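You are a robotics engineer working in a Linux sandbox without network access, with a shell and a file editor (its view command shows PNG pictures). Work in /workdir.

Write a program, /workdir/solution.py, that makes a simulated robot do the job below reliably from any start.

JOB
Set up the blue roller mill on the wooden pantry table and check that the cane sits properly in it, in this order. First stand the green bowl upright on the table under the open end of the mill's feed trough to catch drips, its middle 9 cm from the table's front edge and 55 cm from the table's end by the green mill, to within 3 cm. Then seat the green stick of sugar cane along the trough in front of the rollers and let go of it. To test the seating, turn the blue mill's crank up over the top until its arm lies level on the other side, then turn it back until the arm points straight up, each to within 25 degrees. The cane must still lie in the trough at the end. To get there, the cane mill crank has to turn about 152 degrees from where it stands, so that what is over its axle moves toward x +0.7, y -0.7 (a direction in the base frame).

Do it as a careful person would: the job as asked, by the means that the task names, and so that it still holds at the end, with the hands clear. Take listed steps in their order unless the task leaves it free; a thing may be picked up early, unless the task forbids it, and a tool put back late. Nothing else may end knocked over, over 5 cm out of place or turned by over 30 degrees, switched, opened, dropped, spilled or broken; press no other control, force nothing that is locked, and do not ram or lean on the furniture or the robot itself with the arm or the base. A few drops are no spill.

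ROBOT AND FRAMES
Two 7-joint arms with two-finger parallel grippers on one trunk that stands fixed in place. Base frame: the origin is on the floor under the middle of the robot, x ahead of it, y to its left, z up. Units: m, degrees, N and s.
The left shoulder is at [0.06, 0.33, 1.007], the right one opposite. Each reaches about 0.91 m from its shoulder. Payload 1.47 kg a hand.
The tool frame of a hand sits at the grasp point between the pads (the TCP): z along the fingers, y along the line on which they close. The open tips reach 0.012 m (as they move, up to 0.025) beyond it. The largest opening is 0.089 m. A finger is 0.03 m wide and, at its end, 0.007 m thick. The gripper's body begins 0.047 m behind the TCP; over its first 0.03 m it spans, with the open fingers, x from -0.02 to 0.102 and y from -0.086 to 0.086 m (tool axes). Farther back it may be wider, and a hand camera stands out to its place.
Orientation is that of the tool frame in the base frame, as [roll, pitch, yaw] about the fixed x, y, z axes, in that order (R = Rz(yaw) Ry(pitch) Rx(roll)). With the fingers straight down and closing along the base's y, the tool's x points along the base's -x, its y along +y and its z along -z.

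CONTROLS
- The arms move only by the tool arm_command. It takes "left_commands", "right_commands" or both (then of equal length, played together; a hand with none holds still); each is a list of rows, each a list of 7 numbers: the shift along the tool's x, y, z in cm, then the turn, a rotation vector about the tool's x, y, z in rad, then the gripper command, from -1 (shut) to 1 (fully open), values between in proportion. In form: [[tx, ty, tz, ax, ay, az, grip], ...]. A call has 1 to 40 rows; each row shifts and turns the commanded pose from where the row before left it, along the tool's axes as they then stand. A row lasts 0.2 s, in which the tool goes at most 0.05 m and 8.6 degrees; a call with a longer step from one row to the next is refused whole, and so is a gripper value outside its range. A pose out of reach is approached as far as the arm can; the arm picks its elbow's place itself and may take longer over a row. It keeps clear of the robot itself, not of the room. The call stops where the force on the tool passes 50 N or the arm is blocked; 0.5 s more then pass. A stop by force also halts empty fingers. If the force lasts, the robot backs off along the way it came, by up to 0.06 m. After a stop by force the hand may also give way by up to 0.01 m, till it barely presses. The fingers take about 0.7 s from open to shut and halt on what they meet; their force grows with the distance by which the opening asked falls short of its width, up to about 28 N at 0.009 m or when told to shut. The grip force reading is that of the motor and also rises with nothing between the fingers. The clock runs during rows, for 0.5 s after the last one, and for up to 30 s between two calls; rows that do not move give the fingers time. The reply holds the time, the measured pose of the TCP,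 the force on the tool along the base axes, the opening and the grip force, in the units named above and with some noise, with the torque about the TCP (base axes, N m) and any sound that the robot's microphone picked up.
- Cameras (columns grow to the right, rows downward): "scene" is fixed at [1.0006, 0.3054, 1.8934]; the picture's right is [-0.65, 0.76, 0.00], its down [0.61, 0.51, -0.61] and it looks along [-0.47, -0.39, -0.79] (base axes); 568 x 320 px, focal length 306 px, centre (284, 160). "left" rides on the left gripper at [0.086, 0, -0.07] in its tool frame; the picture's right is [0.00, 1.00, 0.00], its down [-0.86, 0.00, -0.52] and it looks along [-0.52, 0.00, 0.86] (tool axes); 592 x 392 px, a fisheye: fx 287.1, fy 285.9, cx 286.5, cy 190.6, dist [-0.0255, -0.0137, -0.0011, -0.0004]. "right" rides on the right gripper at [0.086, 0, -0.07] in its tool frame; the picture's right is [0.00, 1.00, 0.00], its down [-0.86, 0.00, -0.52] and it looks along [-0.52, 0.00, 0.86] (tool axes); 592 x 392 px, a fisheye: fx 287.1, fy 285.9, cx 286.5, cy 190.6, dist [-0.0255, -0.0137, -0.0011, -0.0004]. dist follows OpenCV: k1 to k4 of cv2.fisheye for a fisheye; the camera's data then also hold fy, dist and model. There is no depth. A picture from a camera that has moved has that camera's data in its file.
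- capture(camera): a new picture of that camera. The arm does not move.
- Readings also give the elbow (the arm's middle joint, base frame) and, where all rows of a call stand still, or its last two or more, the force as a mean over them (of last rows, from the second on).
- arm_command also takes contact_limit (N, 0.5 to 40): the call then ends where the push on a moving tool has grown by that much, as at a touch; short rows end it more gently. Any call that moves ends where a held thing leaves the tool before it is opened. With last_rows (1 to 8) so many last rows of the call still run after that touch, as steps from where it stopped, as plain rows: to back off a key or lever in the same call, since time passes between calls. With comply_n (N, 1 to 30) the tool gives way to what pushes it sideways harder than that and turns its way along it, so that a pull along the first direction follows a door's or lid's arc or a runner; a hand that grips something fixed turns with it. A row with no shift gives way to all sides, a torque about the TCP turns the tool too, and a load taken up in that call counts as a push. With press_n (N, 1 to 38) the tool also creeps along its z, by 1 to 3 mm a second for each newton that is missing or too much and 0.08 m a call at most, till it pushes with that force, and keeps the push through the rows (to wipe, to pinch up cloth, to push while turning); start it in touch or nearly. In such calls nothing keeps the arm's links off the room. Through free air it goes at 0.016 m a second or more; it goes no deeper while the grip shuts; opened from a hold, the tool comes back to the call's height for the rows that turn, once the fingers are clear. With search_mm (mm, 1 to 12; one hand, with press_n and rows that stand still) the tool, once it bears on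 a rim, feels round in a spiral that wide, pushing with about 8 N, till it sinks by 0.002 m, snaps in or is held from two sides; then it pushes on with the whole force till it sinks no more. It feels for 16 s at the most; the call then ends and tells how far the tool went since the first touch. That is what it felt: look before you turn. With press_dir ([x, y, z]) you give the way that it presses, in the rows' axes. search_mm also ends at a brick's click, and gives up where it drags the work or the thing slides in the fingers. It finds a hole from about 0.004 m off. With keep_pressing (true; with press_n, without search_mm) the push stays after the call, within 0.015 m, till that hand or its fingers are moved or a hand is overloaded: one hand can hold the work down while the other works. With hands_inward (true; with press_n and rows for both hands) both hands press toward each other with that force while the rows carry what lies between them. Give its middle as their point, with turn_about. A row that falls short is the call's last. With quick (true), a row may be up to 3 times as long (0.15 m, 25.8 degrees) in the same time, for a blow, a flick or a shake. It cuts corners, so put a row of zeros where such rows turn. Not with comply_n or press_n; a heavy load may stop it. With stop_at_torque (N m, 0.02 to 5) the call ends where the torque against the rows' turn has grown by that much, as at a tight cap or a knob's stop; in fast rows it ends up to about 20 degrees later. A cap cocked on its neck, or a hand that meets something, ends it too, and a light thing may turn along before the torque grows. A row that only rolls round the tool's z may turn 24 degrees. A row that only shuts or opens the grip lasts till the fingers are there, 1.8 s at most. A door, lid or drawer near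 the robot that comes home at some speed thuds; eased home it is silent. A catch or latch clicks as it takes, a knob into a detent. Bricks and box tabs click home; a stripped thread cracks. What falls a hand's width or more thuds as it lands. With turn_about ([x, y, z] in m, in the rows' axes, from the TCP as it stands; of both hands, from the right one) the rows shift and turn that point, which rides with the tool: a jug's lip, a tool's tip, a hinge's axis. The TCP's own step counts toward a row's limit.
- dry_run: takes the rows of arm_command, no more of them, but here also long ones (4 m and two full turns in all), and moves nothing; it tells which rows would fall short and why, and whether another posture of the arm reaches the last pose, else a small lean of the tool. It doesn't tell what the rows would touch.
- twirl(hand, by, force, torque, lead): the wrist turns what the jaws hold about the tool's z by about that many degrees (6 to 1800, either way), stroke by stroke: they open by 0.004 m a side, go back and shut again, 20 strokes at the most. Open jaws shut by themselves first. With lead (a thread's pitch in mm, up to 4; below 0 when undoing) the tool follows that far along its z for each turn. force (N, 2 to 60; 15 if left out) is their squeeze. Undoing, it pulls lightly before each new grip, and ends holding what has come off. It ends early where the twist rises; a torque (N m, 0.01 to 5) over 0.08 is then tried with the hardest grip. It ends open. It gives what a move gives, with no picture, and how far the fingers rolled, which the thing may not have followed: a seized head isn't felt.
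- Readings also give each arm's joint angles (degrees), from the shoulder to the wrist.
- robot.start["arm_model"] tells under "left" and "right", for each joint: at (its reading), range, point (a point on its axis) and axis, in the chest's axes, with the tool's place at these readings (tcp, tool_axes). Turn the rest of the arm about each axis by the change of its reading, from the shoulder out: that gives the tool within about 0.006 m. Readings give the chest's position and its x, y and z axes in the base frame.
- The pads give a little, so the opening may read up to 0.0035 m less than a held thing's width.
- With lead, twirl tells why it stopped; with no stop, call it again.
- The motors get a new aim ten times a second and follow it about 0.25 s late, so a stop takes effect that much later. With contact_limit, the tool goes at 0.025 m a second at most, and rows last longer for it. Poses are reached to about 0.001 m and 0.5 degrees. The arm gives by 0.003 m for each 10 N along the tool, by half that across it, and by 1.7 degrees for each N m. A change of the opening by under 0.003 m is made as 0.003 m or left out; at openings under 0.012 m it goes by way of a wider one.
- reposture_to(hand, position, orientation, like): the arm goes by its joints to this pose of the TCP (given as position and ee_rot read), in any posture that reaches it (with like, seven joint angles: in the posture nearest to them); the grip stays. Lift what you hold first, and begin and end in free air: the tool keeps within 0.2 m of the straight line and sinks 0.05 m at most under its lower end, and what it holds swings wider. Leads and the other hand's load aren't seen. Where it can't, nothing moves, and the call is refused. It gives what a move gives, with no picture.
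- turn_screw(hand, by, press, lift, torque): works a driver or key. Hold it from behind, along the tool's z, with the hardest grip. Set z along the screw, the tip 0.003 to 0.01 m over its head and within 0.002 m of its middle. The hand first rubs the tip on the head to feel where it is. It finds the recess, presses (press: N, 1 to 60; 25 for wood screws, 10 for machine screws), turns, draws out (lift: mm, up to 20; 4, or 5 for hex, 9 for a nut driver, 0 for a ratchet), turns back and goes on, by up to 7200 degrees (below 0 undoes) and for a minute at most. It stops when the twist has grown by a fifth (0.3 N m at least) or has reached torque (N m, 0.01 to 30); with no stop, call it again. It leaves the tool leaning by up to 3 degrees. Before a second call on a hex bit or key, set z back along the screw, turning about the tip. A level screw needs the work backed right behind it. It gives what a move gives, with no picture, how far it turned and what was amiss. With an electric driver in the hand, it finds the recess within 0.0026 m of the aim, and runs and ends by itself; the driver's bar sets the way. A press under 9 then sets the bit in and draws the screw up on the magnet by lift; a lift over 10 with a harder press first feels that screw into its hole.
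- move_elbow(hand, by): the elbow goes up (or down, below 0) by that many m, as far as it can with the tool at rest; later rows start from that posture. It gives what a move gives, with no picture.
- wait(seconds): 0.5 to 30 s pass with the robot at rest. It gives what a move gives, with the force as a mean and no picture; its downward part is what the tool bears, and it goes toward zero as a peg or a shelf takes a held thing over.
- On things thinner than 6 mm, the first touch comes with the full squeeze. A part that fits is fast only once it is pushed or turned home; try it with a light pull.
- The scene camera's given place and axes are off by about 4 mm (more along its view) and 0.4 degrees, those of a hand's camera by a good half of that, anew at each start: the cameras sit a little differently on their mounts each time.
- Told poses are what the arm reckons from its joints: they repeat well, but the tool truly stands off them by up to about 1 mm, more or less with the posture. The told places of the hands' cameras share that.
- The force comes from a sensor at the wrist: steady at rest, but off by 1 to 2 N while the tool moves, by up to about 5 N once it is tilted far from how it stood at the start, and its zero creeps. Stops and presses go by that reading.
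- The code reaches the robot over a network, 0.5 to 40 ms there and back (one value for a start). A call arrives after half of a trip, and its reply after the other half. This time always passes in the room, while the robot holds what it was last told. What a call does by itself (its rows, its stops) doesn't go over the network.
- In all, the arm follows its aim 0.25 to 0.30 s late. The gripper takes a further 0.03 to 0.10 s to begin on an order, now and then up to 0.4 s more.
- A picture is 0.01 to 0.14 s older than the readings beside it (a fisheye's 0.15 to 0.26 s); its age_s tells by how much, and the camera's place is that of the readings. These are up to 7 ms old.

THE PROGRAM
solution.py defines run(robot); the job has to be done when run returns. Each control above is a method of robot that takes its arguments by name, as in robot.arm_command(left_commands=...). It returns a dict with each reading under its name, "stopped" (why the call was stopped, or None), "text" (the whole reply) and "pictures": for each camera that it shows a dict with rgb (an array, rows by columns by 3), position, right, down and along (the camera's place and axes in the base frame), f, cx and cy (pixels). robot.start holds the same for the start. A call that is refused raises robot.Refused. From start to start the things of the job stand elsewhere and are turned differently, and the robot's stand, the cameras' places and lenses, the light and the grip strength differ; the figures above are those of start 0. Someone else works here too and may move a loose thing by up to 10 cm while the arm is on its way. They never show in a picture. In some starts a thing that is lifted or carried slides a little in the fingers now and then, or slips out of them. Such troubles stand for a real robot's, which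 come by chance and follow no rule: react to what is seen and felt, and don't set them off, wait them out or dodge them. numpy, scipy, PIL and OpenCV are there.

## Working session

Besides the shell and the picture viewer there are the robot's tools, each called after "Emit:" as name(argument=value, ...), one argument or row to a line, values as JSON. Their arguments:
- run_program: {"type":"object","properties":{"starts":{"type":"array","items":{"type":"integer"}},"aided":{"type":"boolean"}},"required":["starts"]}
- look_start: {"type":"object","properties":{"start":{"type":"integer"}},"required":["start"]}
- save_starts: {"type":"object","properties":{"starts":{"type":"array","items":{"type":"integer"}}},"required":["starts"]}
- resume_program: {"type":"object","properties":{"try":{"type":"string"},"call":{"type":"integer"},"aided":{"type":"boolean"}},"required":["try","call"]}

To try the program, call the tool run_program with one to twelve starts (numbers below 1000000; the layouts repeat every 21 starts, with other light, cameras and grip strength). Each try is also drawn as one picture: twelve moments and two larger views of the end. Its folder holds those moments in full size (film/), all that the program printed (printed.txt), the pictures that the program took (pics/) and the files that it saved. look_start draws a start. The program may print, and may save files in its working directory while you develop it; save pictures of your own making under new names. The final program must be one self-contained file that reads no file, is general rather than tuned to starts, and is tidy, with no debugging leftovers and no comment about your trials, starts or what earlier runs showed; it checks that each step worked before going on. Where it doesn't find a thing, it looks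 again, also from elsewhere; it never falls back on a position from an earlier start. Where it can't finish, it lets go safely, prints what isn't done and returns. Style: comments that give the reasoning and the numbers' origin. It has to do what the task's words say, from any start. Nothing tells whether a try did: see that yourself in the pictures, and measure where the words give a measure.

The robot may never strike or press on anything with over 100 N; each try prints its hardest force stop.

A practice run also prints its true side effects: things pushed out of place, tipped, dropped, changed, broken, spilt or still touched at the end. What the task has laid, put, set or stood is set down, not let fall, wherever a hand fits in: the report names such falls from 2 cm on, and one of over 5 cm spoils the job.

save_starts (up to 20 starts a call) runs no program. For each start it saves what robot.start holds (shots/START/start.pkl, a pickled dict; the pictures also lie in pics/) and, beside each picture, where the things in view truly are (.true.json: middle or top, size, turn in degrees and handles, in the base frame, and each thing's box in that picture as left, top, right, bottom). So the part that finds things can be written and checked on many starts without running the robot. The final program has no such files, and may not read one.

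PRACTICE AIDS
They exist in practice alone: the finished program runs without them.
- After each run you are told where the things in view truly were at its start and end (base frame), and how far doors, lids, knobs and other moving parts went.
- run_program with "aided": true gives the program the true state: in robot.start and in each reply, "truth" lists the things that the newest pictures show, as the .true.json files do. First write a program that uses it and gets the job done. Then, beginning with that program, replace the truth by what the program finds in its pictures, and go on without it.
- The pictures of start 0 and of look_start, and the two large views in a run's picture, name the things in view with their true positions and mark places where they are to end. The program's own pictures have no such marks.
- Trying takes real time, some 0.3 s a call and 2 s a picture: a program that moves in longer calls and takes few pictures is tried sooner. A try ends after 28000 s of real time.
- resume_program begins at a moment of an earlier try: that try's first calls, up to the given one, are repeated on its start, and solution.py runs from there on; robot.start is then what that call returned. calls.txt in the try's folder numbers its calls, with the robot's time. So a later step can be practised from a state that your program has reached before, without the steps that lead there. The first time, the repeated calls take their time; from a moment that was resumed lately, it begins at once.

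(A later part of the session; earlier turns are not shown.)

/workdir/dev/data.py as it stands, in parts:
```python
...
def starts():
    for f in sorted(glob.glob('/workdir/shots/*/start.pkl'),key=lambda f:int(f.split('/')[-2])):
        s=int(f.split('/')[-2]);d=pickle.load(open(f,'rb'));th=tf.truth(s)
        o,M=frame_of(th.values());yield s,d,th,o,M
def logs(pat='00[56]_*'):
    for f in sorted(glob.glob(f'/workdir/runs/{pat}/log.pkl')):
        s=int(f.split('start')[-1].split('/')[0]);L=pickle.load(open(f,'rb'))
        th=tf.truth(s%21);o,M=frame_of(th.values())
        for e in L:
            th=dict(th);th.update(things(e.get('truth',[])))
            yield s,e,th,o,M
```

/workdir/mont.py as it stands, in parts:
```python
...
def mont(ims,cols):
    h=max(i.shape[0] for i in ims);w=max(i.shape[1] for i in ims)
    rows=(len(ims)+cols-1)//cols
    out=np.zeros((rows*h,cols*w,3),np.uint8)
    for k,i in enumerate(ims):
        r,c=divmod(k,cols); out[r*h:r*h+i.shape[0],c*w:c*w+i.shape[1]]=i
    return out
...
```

View /tmp/z.png

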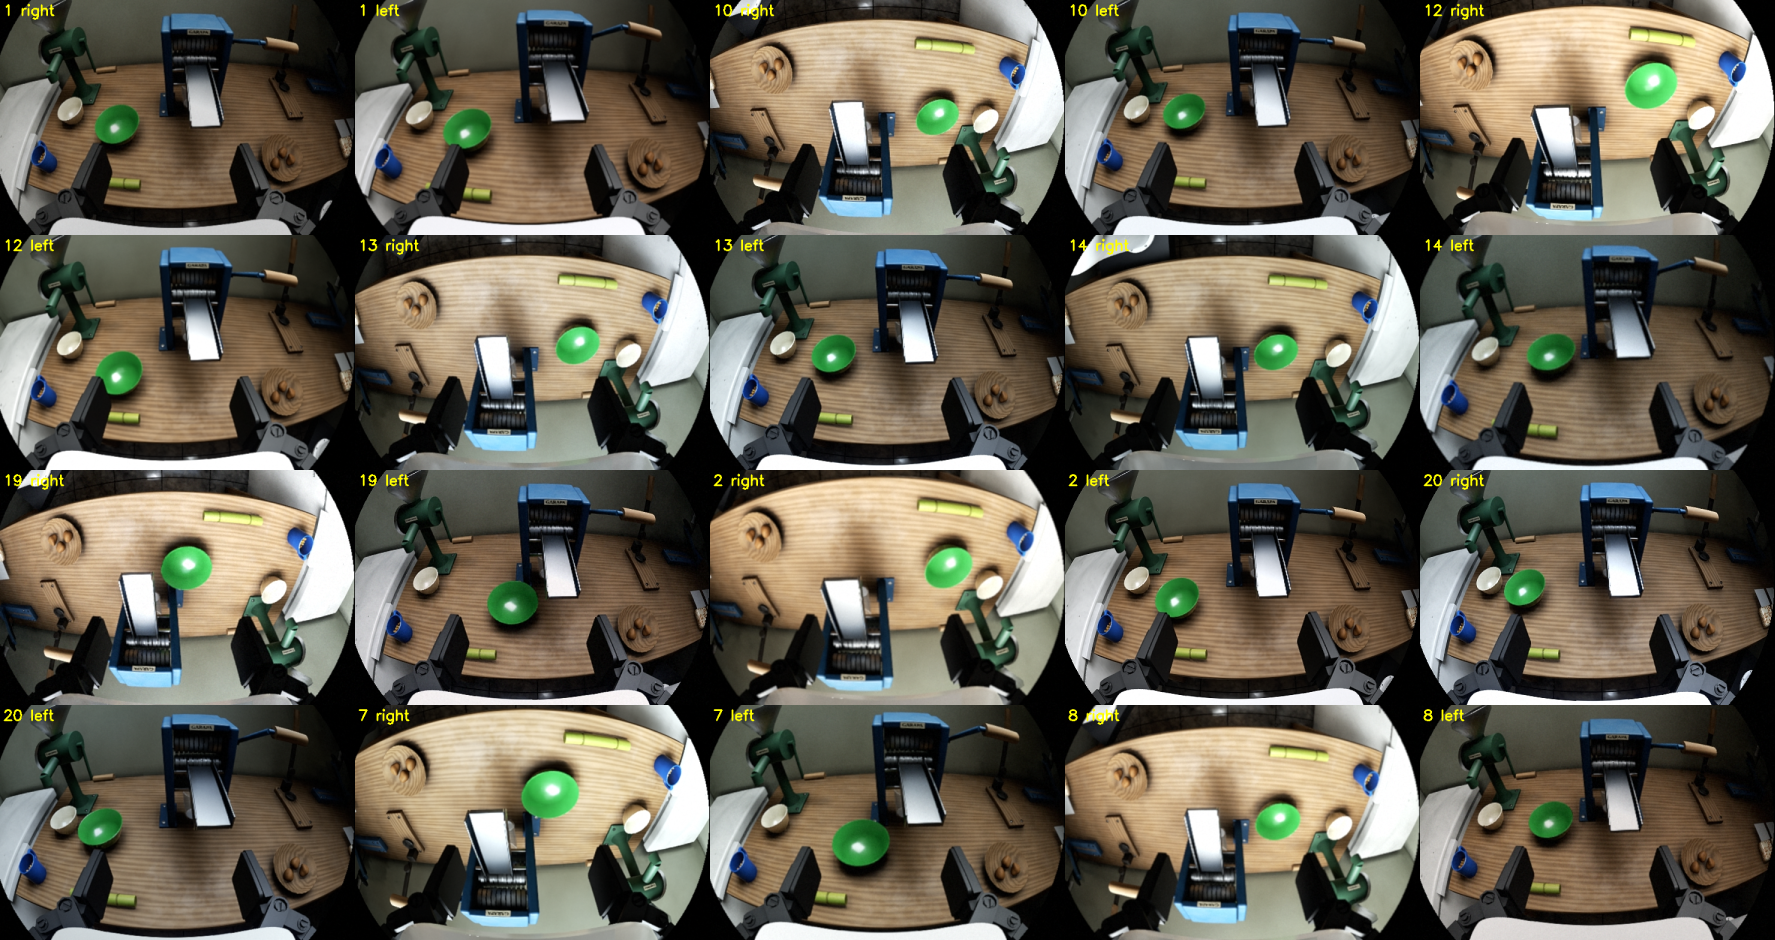

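```bash
cd /workdir && cat dev/p1_motion.py
```

```text
import itertools

import cv2
import numpy as np
from scipy.optimize import least_squares
from scipy.spatial.transform import Rotation

UP = np.array([0.0, 0.0, 1.0])
TABLE_Z = 0.84
TROUGH_Z = 1.027
WALL_Z = 1.044
AXLE = np.array([0.125, 0.0, 1.074])
CRANK_RADIUS = 0.15
BOWL_RADIUS, BOWL_HEIGHT = 0.065, 0.056
CANE_RADIUS, CANE_LENGTH = 0.013, 0.16
FULL_OPENING = 0.089

MILL_BOXES = [
    ((0.08, 0.055, TABLE_Z), (0.17, 0.073, 1.120)),
    ((0.08, -0.073, TABLE_Z), (0.17, -0.055, 1.120)),
    ((0.08, -0.055, 0.96), (0.17, 0.055, 1.124)),
]
TROUGH_BOX = ((-0.085, -0.026, 1.024), (0.085, 0.026, WALL_Z))
TABLE_BOX = ((-0.195, -1.11, 0.0), (0.365, 0.55, TABLE_Z))
ROOM_BOXES = [
    ((0.365, -2.0, 0.0), (1.0, 2.0, 3.0)),
    ((-0.45, 0.55, 0.0), (0.365, 1.3, 0.92)),
    ((0.03, 0.33, TABLE_Z), (0.31, 0.52, 1.32)),
    ((0.18, 0.235, 0.92), (0.22, 0.34, 1.09)),
    ((0.04, -0.43, TABLE_Z), (0.28, -0.33, 0.93)),
    ((0.21, -0.40, TABLE_Z), (0.31, -0.36, 1.21)),
    ((0.12, -1.2, 1.25), (0.365, -0.45, 1.8)),
    ((-0.18, -0.34, TABLE_Z), (-0.01, -0.17, 0.885)),
    ((-0.14, 0.41, TABLE_Z), (0.0, 0.52, 0.915)),
]


def unit(v):
    v = np.asarray(v, float)
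    return v / np.linalg.norm(v, axis=-1, keepdims=True)


def turn(vector):
    return Rotation.from_rotvec(vector).as_matrix()


def heading(angle):
    return np.array([np.cos(angle), np.sin(angle), 0.0])


def tool_axes(z, x):
    z = unit(z)
    x = unit(x - (x @ z) * z)
    return np.column_stack([x, np.cross(z, x), z])


def between(a, b, count):
    (p0, r0), (p1, r1) = a, b
    spin = Rotation.from_matrix(r1 @ r0.T).as_rotvec()
    shares = np.arange(1, count + 1) / count
    return [(p0 + s * (p1 - p0), r @ r0) for s, r in zip(shares, turn(shares[:, None] * spin))]


def shifted(pose, by):
    return pose[0] + by, pose[1]


def backed(pose, by):
    return pose[0] - by * pose[1][:, 2], pose[1]


class Mill:
    def __init__(self, x, y, yaw, z=0.0):
        self.values = np.array([x, y, yaw, z], float)
        self.origin = np.array([x, y, z], float)
        self.axes = turn(yaw * UP)
        self.inward, self.along = self.axes[:, 0], self.axes[:, 1]

    def base(self, points):
        return np.asarray(points, float) @ self.axes.T + self.origin

    def local(self, points):
        return (np.asarray(points, float) - self.origin) @ self.axes


def crank_point(angle, y, radius=CRANK_RADIUS):
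    return AXLE + [radius * np.sin(angle), y, radius * np.cos(angle)]


class Arm:
    def __init__(self, start, hand):
        model = start["arm_model"][hand]
        origin, axes = np.array(start["chest position"]), np.array(start["chest axes"]).T
        self.hand = hand
        self.home = np.radians(model["at"])
        self.low, self.high = np.radians(model["range"]).T
        self.points = np.array(model["point"]) @ axes.T + origin
        self.axes = unit(np.array(model["axis"]) @ axes.T)
        self.tcp = axes @ model["tcp"] + origin
        self.tool = Rotation.from_matrix(axes @ np.array(model["tool_axes"]).T).as_matrix()

    def forward(self, q):
        count = len(q)
        spin, shift = np.tile(np.eye(3), (count, 1, 1)), np.zeros((count, 3))
        points, axes = np.empty((count, 7, 3)), np.empty((count, 7, 3))
        for j in range(7):
            points[:, j], axes[:, j] = spin @ self.points[j] + shift, spin @ self.axes[j]
            spin = spin @ turn((q[:, j:j + 1] - self.home[j]) * self.axes[j])
            shift = points[:, j] - spin @ self.points[j]
        return spin @ self.tcp + shift, spin @ self.tool, points, axes

    def solve(self, position, axes, q, steps):
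        lever = 0.25
        for step in range(steps + 1):
            p, r, points, joint_axes = self.forward(q)
            spin = Rotation.from_matrix(axes @ r.transpose(0, 2, 1)).as_rotvec()
            error = np.hstack([position - p, lever * spin])
            if step == steps:
                return q, np.linalg.norm(error, axis=1) < 0.001
            jac = np.concatenate([np.cross(joint_axes, p[:, None] - points), lever * joint_axes], 2)
            change = (jac @ np.linalg.solve(jac.transpose(0, 2, 1) @ jac + 1e-4 * np.eye(6), error[..., None]))[..., 0]
            change /= np.maximum(1, np.abs(change).max(1, keepdims=True) / 0.4)
            q = np.clip(q + change, self.low + 0.08, self.high - 0.08)

    def balls(self, q, opening):
        p, r, points, axes = self.forward(q)
        y = opening / 2
        hand = [(x, s * (y + 0.005), z, 0.009) for s in (-1, 1) for x, z in ((-0.008, 0.015), (0.008, 0.015))]
        hand += [(0, s * (y + 0.008), -0.012, 0.018) for s in (-1, 1)]
        hand += [(0, s * (y + 0.024), -0.055, 0.022) for s in (-1, 1)]
        hand += [(0, s * 0.024, -0.072, 0.036) for s in (-1, 1)] + [(0, s * 0.015, -0.125, 0.042) for s in (-1, 1)]
        hand += [(-0.04, 0, -0.1, 0.028), (0.09, 0, -0.085, 0.027), (0.055, 0, -0.11, 0.02)]
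        hand += [(0, 0, z, 0.048) for z in (-0.175, -0.22, -0.265)]
        hand = np.array(hand)
        shoulder, upper, elbow, wrist = (points[:, j] for j in (1, 2, 3, 5))
        forearm = axes[:, 4] * np.sign(np.sum(axes[:, 4] * (wrist - elbow), 1, keepdims=True))
        links = [(wrist, 0.06), (wrist + 0.06 * axes[:, 5], 0.055), (wrist + 0.04 * axes[:, 5] - 0.08 * forearm, 0.06)]
        links += [(wrist - t * forearm, 0.06) for t in (0.07, 0.14, 0.21)]
        links += [((wrist - 0.21 * forearm + elbow) / 2 - 0.05 * axes[:, 3], 0.07), (elbow, 0.07), (elbow - 0.07 * axes[:, 3], 0.065)]
        links += [(shoulder + t * (upper - shoulder), 0.07) for t in (0.55, 0.8)]
        centres = np.concatenate([p[:, None] + hand[:, :3] @ r.transpose(0, 2, 1), np.stack([c for c, _ in links], 1)], 1)
        return centres, np.r_[hand[:, 3], [radius for _, radius in links]]


FINGER_BALLS = 6
HAND_BALLS = 18


class Space:
    """What one arm has to keep clear of."""

    def __init__(self, mill, arm, balls):
        self.mill, self.arm = mill, arm
        self.boxes = np.array(MILL_BOXES + ROOM_BOXES + [TROUGH_BOX, TABLE_BOX])
        self.centres = np.concatenate([np.reshape(c, (-1, 3)) for c, _ in balls])
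        self.radii = np.concatenate([np.broadcast_to(r, np.reshape(c, (-1, 3)).shape[:1]) for c, r in balls])

    def gaps(self, points, radii, supports=True):
        boxes = self.boxes if supports else self.boxes[:-2]
        local = self.mill.local(points)[..., None, :]
        outside = np.maximum(boxes[:, 0] - local, local - boxes[:, 1])
        to_boxes = np.linalg.norm(np.maximum(outside, 0), axis=-1) + np.minimum(outside.max(-1), 0)
        to_balls = np.linalg.norm(points[..., None, :] - self.centres, axis=-1) - self.radii
        return np.minimum(to_boxes.min(-1), to_balls.min(-1)) - radii

    def clearance(self, q, opening, working=False):
        centres, radii = self.arm.balls(q, opening)
        n = FINGER_BALLS
        fingers = self.gaps(centres[:, :n], radii[:n], supports=not working).min(1)
        rest = self.gaps(centres[:, n:], radii[n:]).min(1)
        # own trunk: the hand against the column under the shoulder
        foot = centres[:, :HAND_BALLS] - self.arm.points[0]
        foot[..., 2] = np.maximum(foot[..., 2] - 0.05, 0)
        own = (np.linalg.norm(foot, axis=-1) - 0.11 - radii[:HAND_BALLS]).min(1)
        return np.minimum(np.minimum(fingers + (0.01 if working else 0), rest), own)

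    def postures(self, poses, now, tries):
        rng = np.random.default_rng(0)
        spread = rng.normal(size=(len(poses), tries, 7)) * [0.6, 0.3, 0.6, 0.3, 0.9, 0.4, 0]
        seeds = self.arm.home * [0, 0, 0, 0, 0, 0, 0] + [0, 0.2, 0, 1.5, 0, 1.2, 0] + spread
        position = np.array([p for p, _ in poses]); axes = np.array([r for _, r in poses])
        reach = position - self.arm.points[0]
        sign = self.arm.axes[0, 2]
        seeds[..., 0] += sign * np.arctan2(reach[:, 1], reach[:, 0])[:, None] - 0.8 * spread[..., 2] - 0.7 * spread[..., 0]
        seeds[..., 6] = np.linspace(-2.6, 2.6, tries)
        seeds[:, 0] = now
        index = np.repeat(np.arange(len(poses)), tries)
        q, ok = self.arm.solve(position[index], axes[index], seeds.reshape(-1, 7), 25)
        return index[ok], q[ok]

    def choose(self, paths, penalties, now, opening, tries=10, fixed=False):
        """Best of equally long paths."""
        if fixed:
            index, q = np.arange(len(paths)), np.tile(now, (len(paths), 1))
        else:
            index, q = self.postures([path[0] for path in paths], now, tries)
        position = np.array([[p for p, _ in path] for path in paths])
        axes = np.array([[r for _, r in path] for path in paths])
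        track = np.empty((len(q), 0, 7))
        gap = np.full(len(q), np.inf)
        for k in range(position.shape[1]):
            if not len(q):
                return None
            after, ok = self.arm.solve(position[index, k], axes[index, k], q, 4)
            gap = np.minimum(gap, self.clearance(after, opening, working=True))
            ok &= (gap > 0.0) & (np.abs(after - q).max(1) < 0.7)
            index, q, gap = index[ok], after[ok], gap[ok]
            track = np.concatenate([track[ok], q[:, None]], 1)
        if not len(q):
            return None
        margin = np.minimum(track - self.arm.low, self.arm.high - track).min((1, 2))
        bend = track[:, :, 3]
        cost = (np.asarray(penalties)[index]
                + 100 * np.maximum(0.03 - gap, 0) + 1000 * np.maximum(0.01 - gap, 0) * 0.3
                + 4 * np.maximum(0.35 - margin, 0)
                + 3 * np.maximum(0.8 - bend.min(1), 0) + 2 * np.maximum(bend.max(1) - 2.6, 0)
                + 0.15 * np.abs(np.diff(track, axis=1)).sum((1, 2)) / 2
                + 0.08 * np.abs(track[:, 0] - now) @ [1, 1, 1, 1, 1, 1, 0.5]
                + 0.3 * np.abs(track[:, :, 2]).max(1))
        best = np.argmin(cost)
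        return dict(index=index[best], track=track[best], cost=cost[best], gap=gap[best])

    def route(self, start, goal, opening):
        """Postures to pass between two postures."""
        shares = np.linspace(0, 1, 25)[:, None]
        ends = self.clearance(np.array([start, goal]), opening)
        def free(a, b, gap_a, gap_b):
            q = a + shares * (b - a)
            p = self.arm.forward(q)[0]
            line = p[0] + shares * (p[-1] - p[0])
            if np.linalg.norm(p - line, axis=1).max() > 0.15 or p[:, 2].min() < min(p[0, 2], p[-1, 2]) - 0.035:
                return False
            s = shares[:, 0]
            need = np.minimum(0.04, np.minimum(gap_a - 0.004 + 0.1 * s, gap_b - 0.004 + 0.1 * (1 - s)))
            return bool(np.all(self.clearance(q, opening) >= need))
        if free(start, goal, *ends):
            return [goal]
        rng = np.random.default_rng(0)
        vias = start + rng.uniform(0, 1, (1500, 1)) * (goal - start) + rng.normal(size=(1500, 7)) * rng.uniform(0.05, 0.6, (1500, 1))
        vias = np.clip(vias, self.arm.low + 0.2, self.arm.high - 0.2)
        vias = vias[self.clearance(vias, opening) > 0.05]
        vias = vias[np.argsort(np.linalg.norm(vias - start, axis=1) + np.linalg.norm(vias - goal, axis=1))][:400]
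        out, back = [], []
        for via in vias:
            a, b = free(start, via, ends[0], 1), free(via, goal, 1, ends[1])
            if a and b:
                return [via, goal]
            if a: out.append(via)
            if b: back.append(via)
        for a, b in itertools.product(out[:15], back[:15]):
            if free(a, b, 1, 1):
                return [a, b, goal]
        return None
```

```bash
cd /workdir && cat dev/ex3.py && cat dev/cam.py dev/data.py dev/views.py mont.py tf.py
```

```text
import pickle,time
np.set_printoptions(precision=3,suppress=True,linewidth=200)
def lean(a,t): return a*np.sin(t)-UP*np.cos(t)
def bowl_grip(c,az,tilt,side):
    a=heading(az);z=lean(a,tilt)
    return c+BOWL_HEIGHT*UP-(BOWL_RADIUS-0.002)*a-0.005*z, tool_axes(z,side*np.cross(UP,a))
def cane_grip(c,d,tilt,back):
    z=lean(d,tilt)
    tip=c-back*d+UP*(-0.0095+0.015*np.sin(tilt))
    return tip-0.024*z,tool_axes(z,d)
class J:
    def __init__(s,robot):
        s.robot=robot;s.last=robot.start;s.arms={h:Arm(robot.start,h) for h in('left','right')};s.log=[];s.th={}
        s.opening={'left':.089,'right':.089};s.aim={h:s.pose(h) for h in s.arms}
        s.note(robot.start)
        t=s.th['cane mill trough'];s.mill=Mill(*t['top'][:2],np.radians(t['yaw']))
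    def note(s,r):
        for t in r['truth']:
            if t['name']=='bowl' and t['size'][0]<.12: continue
            s.th[t['name']]=t
    def look(s,h,tag):
        for c in (('scene',h) if tag in('bowl_left','cane_left','crank_left','crank_270','cane_over') else (h,)):
            r=s.robot.capture(camera=c);s.note(r);s.log.append(dict(tag=tag,cam=c,pic=r['pictures'][c],truth=r['truth'],last={k:v for k,v in s.last.items() if k not in('pictures','arm_model')}))
        b,c=s.th['bowl'],s.th['piece of sugar cane']
        print(' look',tag,'t',s.last['clock'],'bowl',s.mill.local(b['centre']),b['tilt'],'cane',s.mill.local(c['centre']),c['yaw'],c['foot_top_z'],'crank',s.th['cane mill crank']['now'])
    def q(s,h): return np.radians(s.last[h+'_joint angles'])
    def pose(s,h): return np.array(s.last[h+'_position']),Rotation.from_euler('xyz',s.last[h+'_ee_rot'],degrees=True).as_matrix()
    def bowl(s): return np.r_[s.th['bowl']['centre'][:2],TABLE_Z]
    def cane(s):
        t=s.th['piece of sugar cane'];return np.array(t['centre']),heading(np.radians(t['yaw']))
    def space(s,h,skip=()):
        o='left' if h=='right' else 'right'
        c,r=s.arms[o].balls(s.q(o)[None],.089)
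        balls=[(c,r+.02),([[-.03,0,z] for z in np.arange(.75,1.8,.07)],.06)]
        a=np.radians(s.th['cane mill crank']['now']-180)
        if 'crank' not in skip: balls+=[(s.mill.base([crank_point(a,y) for y in np.linspace(-.095,-.165,5)]),.014),(s.mill.base([crank_point(a,-.09,r) for r in np.linspace(0,.14,8)]),.012)]
        if 'cane' not in skip:
            c,d=s.cane();balls+=[(c+np.linspace(-.07,.07,8)[:,None]*d,.015)]
        if 'bowl' not in skip: balls+=[([s.bowl()+.04*UP+.048*heading(a) for a in np.arange(12)*np.pi/6],.022)]
        return Space(s.mill,s.arms[h],balls)
    def travel(s,h,q):
        rt=s.space(h).route(s.q(h),q,s.opening[h])
        print(' route',None if rt is None else len(rt))
        for v in rt:
            p,r,_,_=s.arms[h].forward(v[None])
            s.last=s.robot.reposture_to(hand=h,position=p[0].tolist(),orientation=Rotation.from_matrix(r[0]).as_euler('xyz',degrees=True).tolist(),like=np.degrees(v).tolist())
            s.aim[h]=s.pose(h)
            if s.last['stopped'] or np.abs(s.q(h)-v).max()>.1: print('  rep',np.degrees(v).round(0),np.degrees(s.q(h)-v).round(0),s.last['stopped'])
    def move(s,h,poses,opening=None,step=.025,**kw):
        if opening is not None: s.opening[h]=opening
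        g=2*s.opening[h]/FULL_OPENING-1
        at=s.aim[h];rows=[];q=s.q(h)[None]
        for tgt in poses:
            n=int(max(1,np.ceil(np.linalg.norm(tgt[0]-at[0])/step),np.ceil(Rotation.from_matrix(at[1].T@tgt[1]).magnitude()/np.radians(6))))
            for nx in between(at,tgt,n):
                rows.append([*map(float,100*at[1].T@(nx[0]-at[0])),*map(float,Rotation.from_matrix(at[1].T@nx[1]).as_rotvec()),g]);at=nx
                q,ok=s.arms[h].solve(at[0][None],at[1][None],q,3)
        for k in range(0,len(rows),40):
            s.last=s.robot.arm_command(**{h+'_commands':rows[k:k+40]},**kw)
        s.aim[h]=s.pose(h) if s.last['stopped'] else at
        print('  mv',len(rows),'q',np.degrees(s.q(h)).round(0),'dq',np.degrees(s.q(h)-q[0]).round(0),'err',1000*s.mill.axes.T@(s.pose(h)[0]-at[0]),'F',s.mill.axes.T@s.last[h+'_wrist_force'],'w',s.last[h+'_gripper_width'],s.last['stopped'])
        extra=[l for l in s.last['text'].split('\n') if not l.startswith(('left','right','chest','clock'))]
        if extra: print('   text:',extra)
    def grip(s,h,w):
        s.opening[h]=w;g=2*w/FULL_OPENING-1
        s.last=s.robot.arm_command(**{h+'_commands':[[0,0,0,0,0,0,g]]*3})
        print('  grip',w,s.last[h+'_gripper_width'],s.last[h+'_finger_force'],'F',s.mill.axes.T@s.last[h+'_wrist_force'],s.last[h+'_moment'])
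    def plan(s,cands,opening,skip):
        best=None;t0=time.time()
        for h in s.arms:
            sel=[c for c in cands if max(np.linalg.norm(p-s.arms[h].points[0]) for p,_ in c['path'])<.92]
            if not sel: continue
            r=s.space(h,skip).choose([c['path'] for c in sel],[c['pen'] for c in sel],s.q(h),opening)
            if r:
                r.update(sel[r['index']],hand=h);print(' plan',h,r['info'],'cost %.2f gap %.3f'%(r['cost'],r['gap']),'q4',np.degrees([r['track'][:,3].min(),r['track'][:,3].max()]).round(),round(time.time()-t0,1))
                if best is None or r['cost']<best['cost']: best=r
        return best
    def plan_bowl(s):
        m=s.mill;c=s.bowl();goal=m.base([-.105,0,TABLE_Z]);cands=[]
        for az,tilt,side,az2 in itertools.product(range(-30,121,15),(22,32,42,52),(1,-1),(0,25,50)):
            a1,a2=m.values[2]+np.radians([az,az2])
            g=bowl_grip(c,a1,np.radians(tilt),side);p=bowl_grip(goal,a2,np.radians(22),side)
            up=shifted(g,.035*UP);over=shifted(p,.035*UP)
            path=[backed(g,.09)]+between(backed(g,.09),g,2)+[up]+between(up,over,6)+[p,backed(p,.08)]
            cands.append(dict(path=path,pen=(tilt-22)*.06,info=(az,tilt,side,az2),az=a1,tilt=np.radians(tilt),side=side,put=p))
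        return s.plan(cands,.04,('bowl',))
    def do_bowl(s):
        for k in range(4):
            pl=s.plan_bowl();h=pl['hand'];c=s.bowl()
            s.grip(h,.04);s.travel(h,pl['track'][0]);s.look(h,'bowl_pre')
            if np.linalg.norm(c-s.bowl())>.01: print('MOVED');continue
            g=bowl_grip(s.bowl(),pl['az'],pl['tilt'],pl['side'])
            s.move(h,[backed(g,.04)]);s.look(h,'bowl_near')
            if np.linalg.norm(c-s.bowl())>.01: print('MOVED');s.move(h,[backed(g,.09)]);continue
            break
        s.move(h,[g],contact_limit=5);s.grip(h,0);0
        s.move(h,[shifted(g,.035*UP)],step=.012);s.look(h,'bowl_up')
        s.move(h,[shifted(pl['put'],.035*UP)],step=.015);s.look(h,'bowl_over')
        s.move(h,[shifted(pl['put'],-.006*UP)],step=.004,contact_limit=3);0
        s.grip(h,.03);s.move(h,[backed(s.pose(h),.09)]);s.look(h,'bowl_left')
        if h=='left': s.travel(h,s.arms[h].home)
    def plan_cane(s):
        m=s.mill;c,d=s.cane();cands=[]
        for sg,tilt,back in itertools.product((1,-1),(22,30,38,46),(.03,.045)):
            g=cane_grip(c,sg*d,np.radians(tilt),back);p=cane_grip(m.base([.01,0,TROUGH_Z+CANE_RADIUS]),m.inward,np.radians(tilt),back)
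            up=shifted(g,.22*UP);over=shifted(p,.035*UP-.03*m.inward)
            path=[backed(g,.09)]+between(backed(g,.09),g,2)+between(g,up,4)+between(up,over,8)+[p,backed(p,.08)]
            cands.append(dict(path=path,pen=(tilt-22)*.03+back*10,info=(sg,tilt,back),sg=sg,tilt=np.radians(tilt),back=back,put=p))
        return s.plan(cands,.05,('cane',))
    def do_cane(s):
        m=s.mill
        for k in range(4):
            pl=s.plan_cane();h=pl['hand'];c,d=s.cane()
            s.grip(h,.055);s.travel(h,pl['track'][0]);s.look(h,'cane_pre')
            if np.linalg.norm(c-s.cane()[0])>.01: print('MOVED');continue
            g=cane_grip(c,pl['sg']*d,pl['tilt'],pl['back'])
            s.move(h,[backed(g,.04)]);s.look(h,'cane_near')
            if np.linalg.norm(c-s.cane()[0])>.01: print('MOVED');s.move(h,[backed(g,.09)]);continue
            break
        s.move(h,[g],contact_limit=5);s.grip(h,0);0
        s.move(h,[shifted(g,.04*UP)],step=.012);s.look(h,'cane_up')
        p=pl['put']
        s.move(h,[shifted(g,.22*UP),shifted(p,.035*UP-.03*m.inward)],step=.02);s.look(h,'cane_over')
        s.move(h,[shifted(p,.018*UP)],step=.01);s.look(h,'cane_hover')
        s.move(h,[shifted(p,-.004*UP)],step=.003,contact_limit=3);0
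        s.grip(h,.031);0;s.move(h,[shifted(s.pose(h),.025*UP)],step=.008);s.move(h,[backed(s.pose(h),.06)]);s.look(h,'cane_left')
    def crank_pose(s,a,tilt):
        m=s.mill;z=lean(m.inward,tilt)
        return m.base(crank_point(a,-.14))-.003*z,tool_axes(z,-m.along)
    def do_crank(s):
        a0=np.radians(s.th['cane mill crank']['now']-180);cands=[]
        for t0,t1 in itertools.product((-30,-15,0,15,30),(20,30,40,50)):
            f=lambda a,t0=t0,t1=t1:s.crank_pose(a,np.radians(t0+(t1-t0)*(a-a0)/(np.pi/2-a0)))
            path=[backed(f(a0),.08)]+[f(a) for a in np.r_[np.linspace(a0,np.pi/2,11),np.linspace(np.pi/2,0,7)[1:]]]+[backed(f(0),.04),backed(f(0),.07)]
            cands.append(dict(path=path,pen=-(t1-t0)*.01,info=(t0,t1),f=f))
        pl=s.plan(cands,.04,('crank',));h=pl['hand'];f=pl['f']
        s.grip(h,.055);s.travel(h,pl['track'][0]);s.look(h,'crank_pre')
        s.move(h,[f(a0)],contact_limit=5);s.grip(h,0);s.look(h,'crank_held')
        A=np.r_[np.linspace(a0,np.pi/2,6),np.linspace(np.pi/2,0,4)[1:]]
        for a,b in zip(A,A[1:]):
            s.move(h,[f(x) for x in np.linspace(a,b,7)[1:]])
            if b==0 or b>1.57: s.look(h,'crank_%d'%(np.degrees(b)+180))
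        s.grip(h,.05);s.move(h,[backed(s.pose(h),.07)]);s.look(h,'crank_left')
    def survey(s,h):
        m=s.mill;cands=[]
        lens=np.array([0.086,0,-0.07]);cz=unit([-0.5175,0,0.8557]);cam=np.c_[[0,1,0],np.cross(cz,[0,1,0]),cz]
        for x,y,z,down in itertools.product((-.24,-.29,-.34),(.05,-.02,-.1),(1.2,1.26),(1,-1)):
            c=m.base([x,y,z]);t=m.base([0,.06,.95]);zz=unit(t-c);yy=unit(down*m.inward-(down*m.inward@zz)*zz)
            R=np.c_[np.cross(yy,zz),yy,zz]@cam.T
            cands.append(dict(path=[(c-R@lens,R)],pen=10*np.linalg.norm([x+.24,y-.05]),info=(x,y,z,down)))
        r=s.space(h).choose([c['path'] for c in cands],[c['pen'] for c in cands],s.q(h),.089)
        if r is None: print('no survey',h);return
        print('survey',h,cands[r['index']]['info'],r['cost'],r['gap'])
        s.travel(h,r['track'][0]);s.look(h,'survey');s.travel(h,s.arms[h].home)
def run(robot):
    j=J(robot)
    try: j.survey('right');j.survey('left');j.do_bowl();j.do_cane();j.do_crank()
    finally: pickle.dump(j.log,open('log.pkl','wb'))
import numpy as np,cv2,pickle,json,sys
sys.path.insert(0,'/workdir')
from mont import mont
def project(c,P):
    d=np.asarray(P,float)-c['position']
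    x,y,z=d@c['right'],d@c['down'],d@c['along']
    if c.get('model')=='fisheye':
        r=np.hypot(x,y)+1e-12;t=np.arctan2(r,z);k=c['dist']
        t=np.minimum(t,1.45)
        td=t*(1+k[0]*t**2+k[1]*t**4+k[2]*t**6+k[3]*t**8)
        return np.stack([c['cx']+c['f']*td*x/r,c['cy']+c['fy']*td*y/r],-1)
    z=np.maximum(z,1e-3)
    return np.stack([c['cx']+c['f']*x/z,c['cy']+c['f']*y/z],-1)
def ray(c,uv):
    uv=np.asarray(uv,float)
    x=(uv[...,0]-c['cx'])/c['f'];y=(uv[...,1]-c['cy'])/c.get('fy',c['f'])
    if c.get('model')=='fisheye':
        td=np.hypot(x,y)+1e-12;t=td.copy();k=c['dist']
        for _ in range(12): t=td/(1+k[0]*t**2+k[1]*t**4+k[2]*t**6+k[3]*t**8)
        x,y,z=x/td*np.sin(t),y/td*np.sin(t),np.cos(t)
    else: z=np.ones_like(x)
    d=x[...,None]*c['right']+y[...,None]*c['down']+z[...,None]*c['along']
    return d/np.linalg.norm(d,axis=-1,keepdims=True)
def frame_of(things):
    th={t['name']:t for t in things}
    a=np.radians(th['cane mill trough']['yaw']);M=np.array([[np.cos(a),-np.sin(a),0],[np.sin(a),np.cos(a),0],[0,0,1]])
    est=[np.array(th['cane mill trough']['top'])]
    if 'pantry table' in th: est.append(np.array(th['pantry table']['top'])-M@[.085,-.28,0])
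    if 'cane mill crank' in th: est.append(np.array(th['cane mill crank']['pivot'])-M@[.125,-.0765,0])
    o=np.mean(est,0);o[2]=0
    return o,M
def tomill(c,o,M):
    c=dict(c);c['position']=M.T@(c['position']-o)
    for k in('right','down','along'): c[k]=M.T@c[k]
    return c
def rect(c,org,a,b,ra,rb,res,grid=0.02,gamma=0.7):
    A=np.arange(ra[0],ra[1],res*np.sign(ra[1]-ra[0]));B=np.arange(rb[0],rb[1],res*np.sign(rb[1]-rb[0]))
    P=np.array(org,float)+A[None,:,None]*np.array(a)+B[:,None,None]*np.array(b)
    uv=project(c,P).astype(np.float32)
    im=cv2.remap(c['rgb'][:,:,::-1].copy(),uv[...,0],uv[...,1],cv2.INTER_CUBIC)
    im=(255*(im/255.)**gamma).astype(np.uint8)
    for g in np.arange(np.ceil(min(ra)/grid),max(ra)/grid)*grid:
        x=int(round(abs(g-ra[0])/res)); im[::4,min(x,im.shape[1]-1)]=(0,0,255); cv2.putText(im,'%d'%round(g*100),(x-6,10),0,.35,(0,255,255))
    for g in np.arange(np.ceil(min(rb)/grid),max(rb)/grid)*grid:
        y=int(round(abs(g-rb[0])/res)); im[min(y,im.shape[0]-1),::4]=(0,0,255); cv2.putText(im,'%d'%round(g*100),(0,y+3),0,.35,(0,255,255))
    return im
import sys,glob;sys.path.insert(0,'/workdir/dev');sys.path.insert(0,'/workdir')
from cam import *
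import tf
def things(lst):
    th={}
    for t in lst:
        if t['name']=='bowl' and t['size'][0]<.12: continue
        th.setdefault(t['name'],t)
    return th
def starts():
    for f in sorted(glob.glob('/workdir/shots/*/start.pkl'),key=lambda f:int(f.split('/')[-2])):
        s=int(f.split('/')[-2]);d=pickle.load(open(f,'rb'));th=tf.truth(s)
        o,M=frame_of(th.values());yield s,d,th,o,M
def logs(pat='00[56]_*'):
    for f in sorted(glob.glob(f'/workdir/runs/{pat}/log.pkl')):
        s=int(f.split('start')[-1].split('/')[0]);L=pickle.load(open(f,'rb'))
        th=tf.truth(s%21);o,M=frame_of(th.values())
        for e in L:
            th=dict(th);th.update(things(e.get('truth',[])))
            yield s,e,th,o,M
import pickle,cv2,sys,numpy as np
sys.path.insert(0,'/workdir')
from mont import mont
L=pickle.load(open(f'/workdir/runs/{sys.argv[1]}/log.pkl','rb'))
cams=sys.argv[2].split(',');tags=sys.argv[3].split(',') if len(sys.argv)>3 else None
ims=[]
for e in L:
    if (e['cam'] in cams or ('hand' in cams and e['cam']!='scene')) and (tags is None or any(e['tag'].startswith(t) for t in tags)):
        im=e['pic']['rgb'][:,:,::-1].copy();cv2.putText(im,e['tag'],(5,25),0,.8,(0,255,255),2);ims.append(cv2.resize(im,None,fx=.7,fy=.7,interpolation=cv2.INTER_AREA))
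cv2.imwrite('/tmp/z.png',mont(ims,4))
import pickle,numpy as np,cv2,sys
def mont(ims,cols):
    h=max(i.shape[0] for i in ims);w=max(i.shape[1] for i in ims)
    rows=(len(ims)+cols-1)//cols
    out=np.zeros((rows*h,cols*w,3),np.uint8)
    for k,i in enumerate(ims):
        r,c=divmod(k,cols); out[r*h:r*h+i.shape[0],c*w:c*w+i.shape[1]]=i
    return out
if __name__=='__main__':
  for name,rng in (('a',range(0,12)),('b',range(12,24))):
    ims=[]
    for s in rng:
        d=pickle.load(open(f'shots/{s}/start.pkl','rb'))
        im=d['pictures']['scene']['rgb'][:,:,::-1].copy()
        cv2.putText(im,str(s),(5,20),0,0.7,(0,255,255),2)
        ims.append(im)
    cv2.imwrite(f'/tmp/m_{name}.png',mont(ims,3))
import json,pickle,numpy as np
def truth(s):
    th={}
    for c in ['scene','left','right']:
        for t in json.load(open(f'shots/{s}/pics/000_{c}.true.json'))['things']: th.setdefault(t['name'],t)
    return th
def frame(th):
    t=th['pantry table']; a=np.radians(t['yaw'])
    v=np.array([np.cos(a),np.sin(a),0]); u=np.array([-np.sin(a),np.cos(a),0])
    o=np.array(th['cane mill trough']['top']); o[2]=0
    return o,u,v
if __name__=='__main__':
  for s in range(21):
    th=truth(s); o,u,v=frame(th)
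    f=lambda p:np.round([(np.array(p)-o)@u,(np.array(p)-o)@v],3)
    b=np.array(th['bowl']['centre']); c=np.array(th['piece of sugar cane']['centre'])
    R=np.array([.06,-.33,1.007]);L=np.array([.06,.33,1.007])
    print(s,'Rsh',f(R),'Lsh',f(L),'bowl',f(b),'cane',f(c),'dist bowl R %.2f L %.2f cane R %.2f L %.2f'%tuple(np.linalg.norm((p-q)[:2]) for p in (b,c) for q in (R,L)))
  th=truth(0);o,u,v=frame(th)
  f=lambda p:np.round([(np.array(p)-o)@u,(np.array(p)-o)@v,p[2]],4)
  print(f(th['pantry table']['top']),f(th['cane mill crank']['pivot']),f(th['cane mill crank']['handles'][0]),f([.619,-.124,.84]),f([.704,-.209,1.027]))
```

```bash
cd /workdir && cat > /tmp/a.py <<'E'
import sys;sys.path.insert(0,'/workdir/dev')
from data import *
ims=[]
for s,d,th,o,M in starts():
    if s<12:
        im=d['pictures']['scene']['rgb'][:,:,::-1].copy();cv2.putText(im,str(s),(5,20),0,0.7,(0,255,255),2);ims.append(im)
cv2.imwrite('/tmp/z.png',mont(ims,3))
ims=[]
for s,e,th,o,M in logs():
    if e['tag']=='survey':
        im=e['pic']['rgb'][:,:,::-1].copy();cv2.putText(im,f"{s} {e['cam']}",(5,20),0,0.7,(0,255,255),2);ims.append(im)
print(len(ims))
cv2.imwrite('/tmp/y.png',mont(ims[:12],3))
E
python3 /tmp/a.py; ls runs
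```

```text
20
003_start0
004_start16
005_start0
006_start1
006_start10
006_start12
006_start13
006_start14
006_start19
006_start2
006_start20
006_start7
006_start8
```

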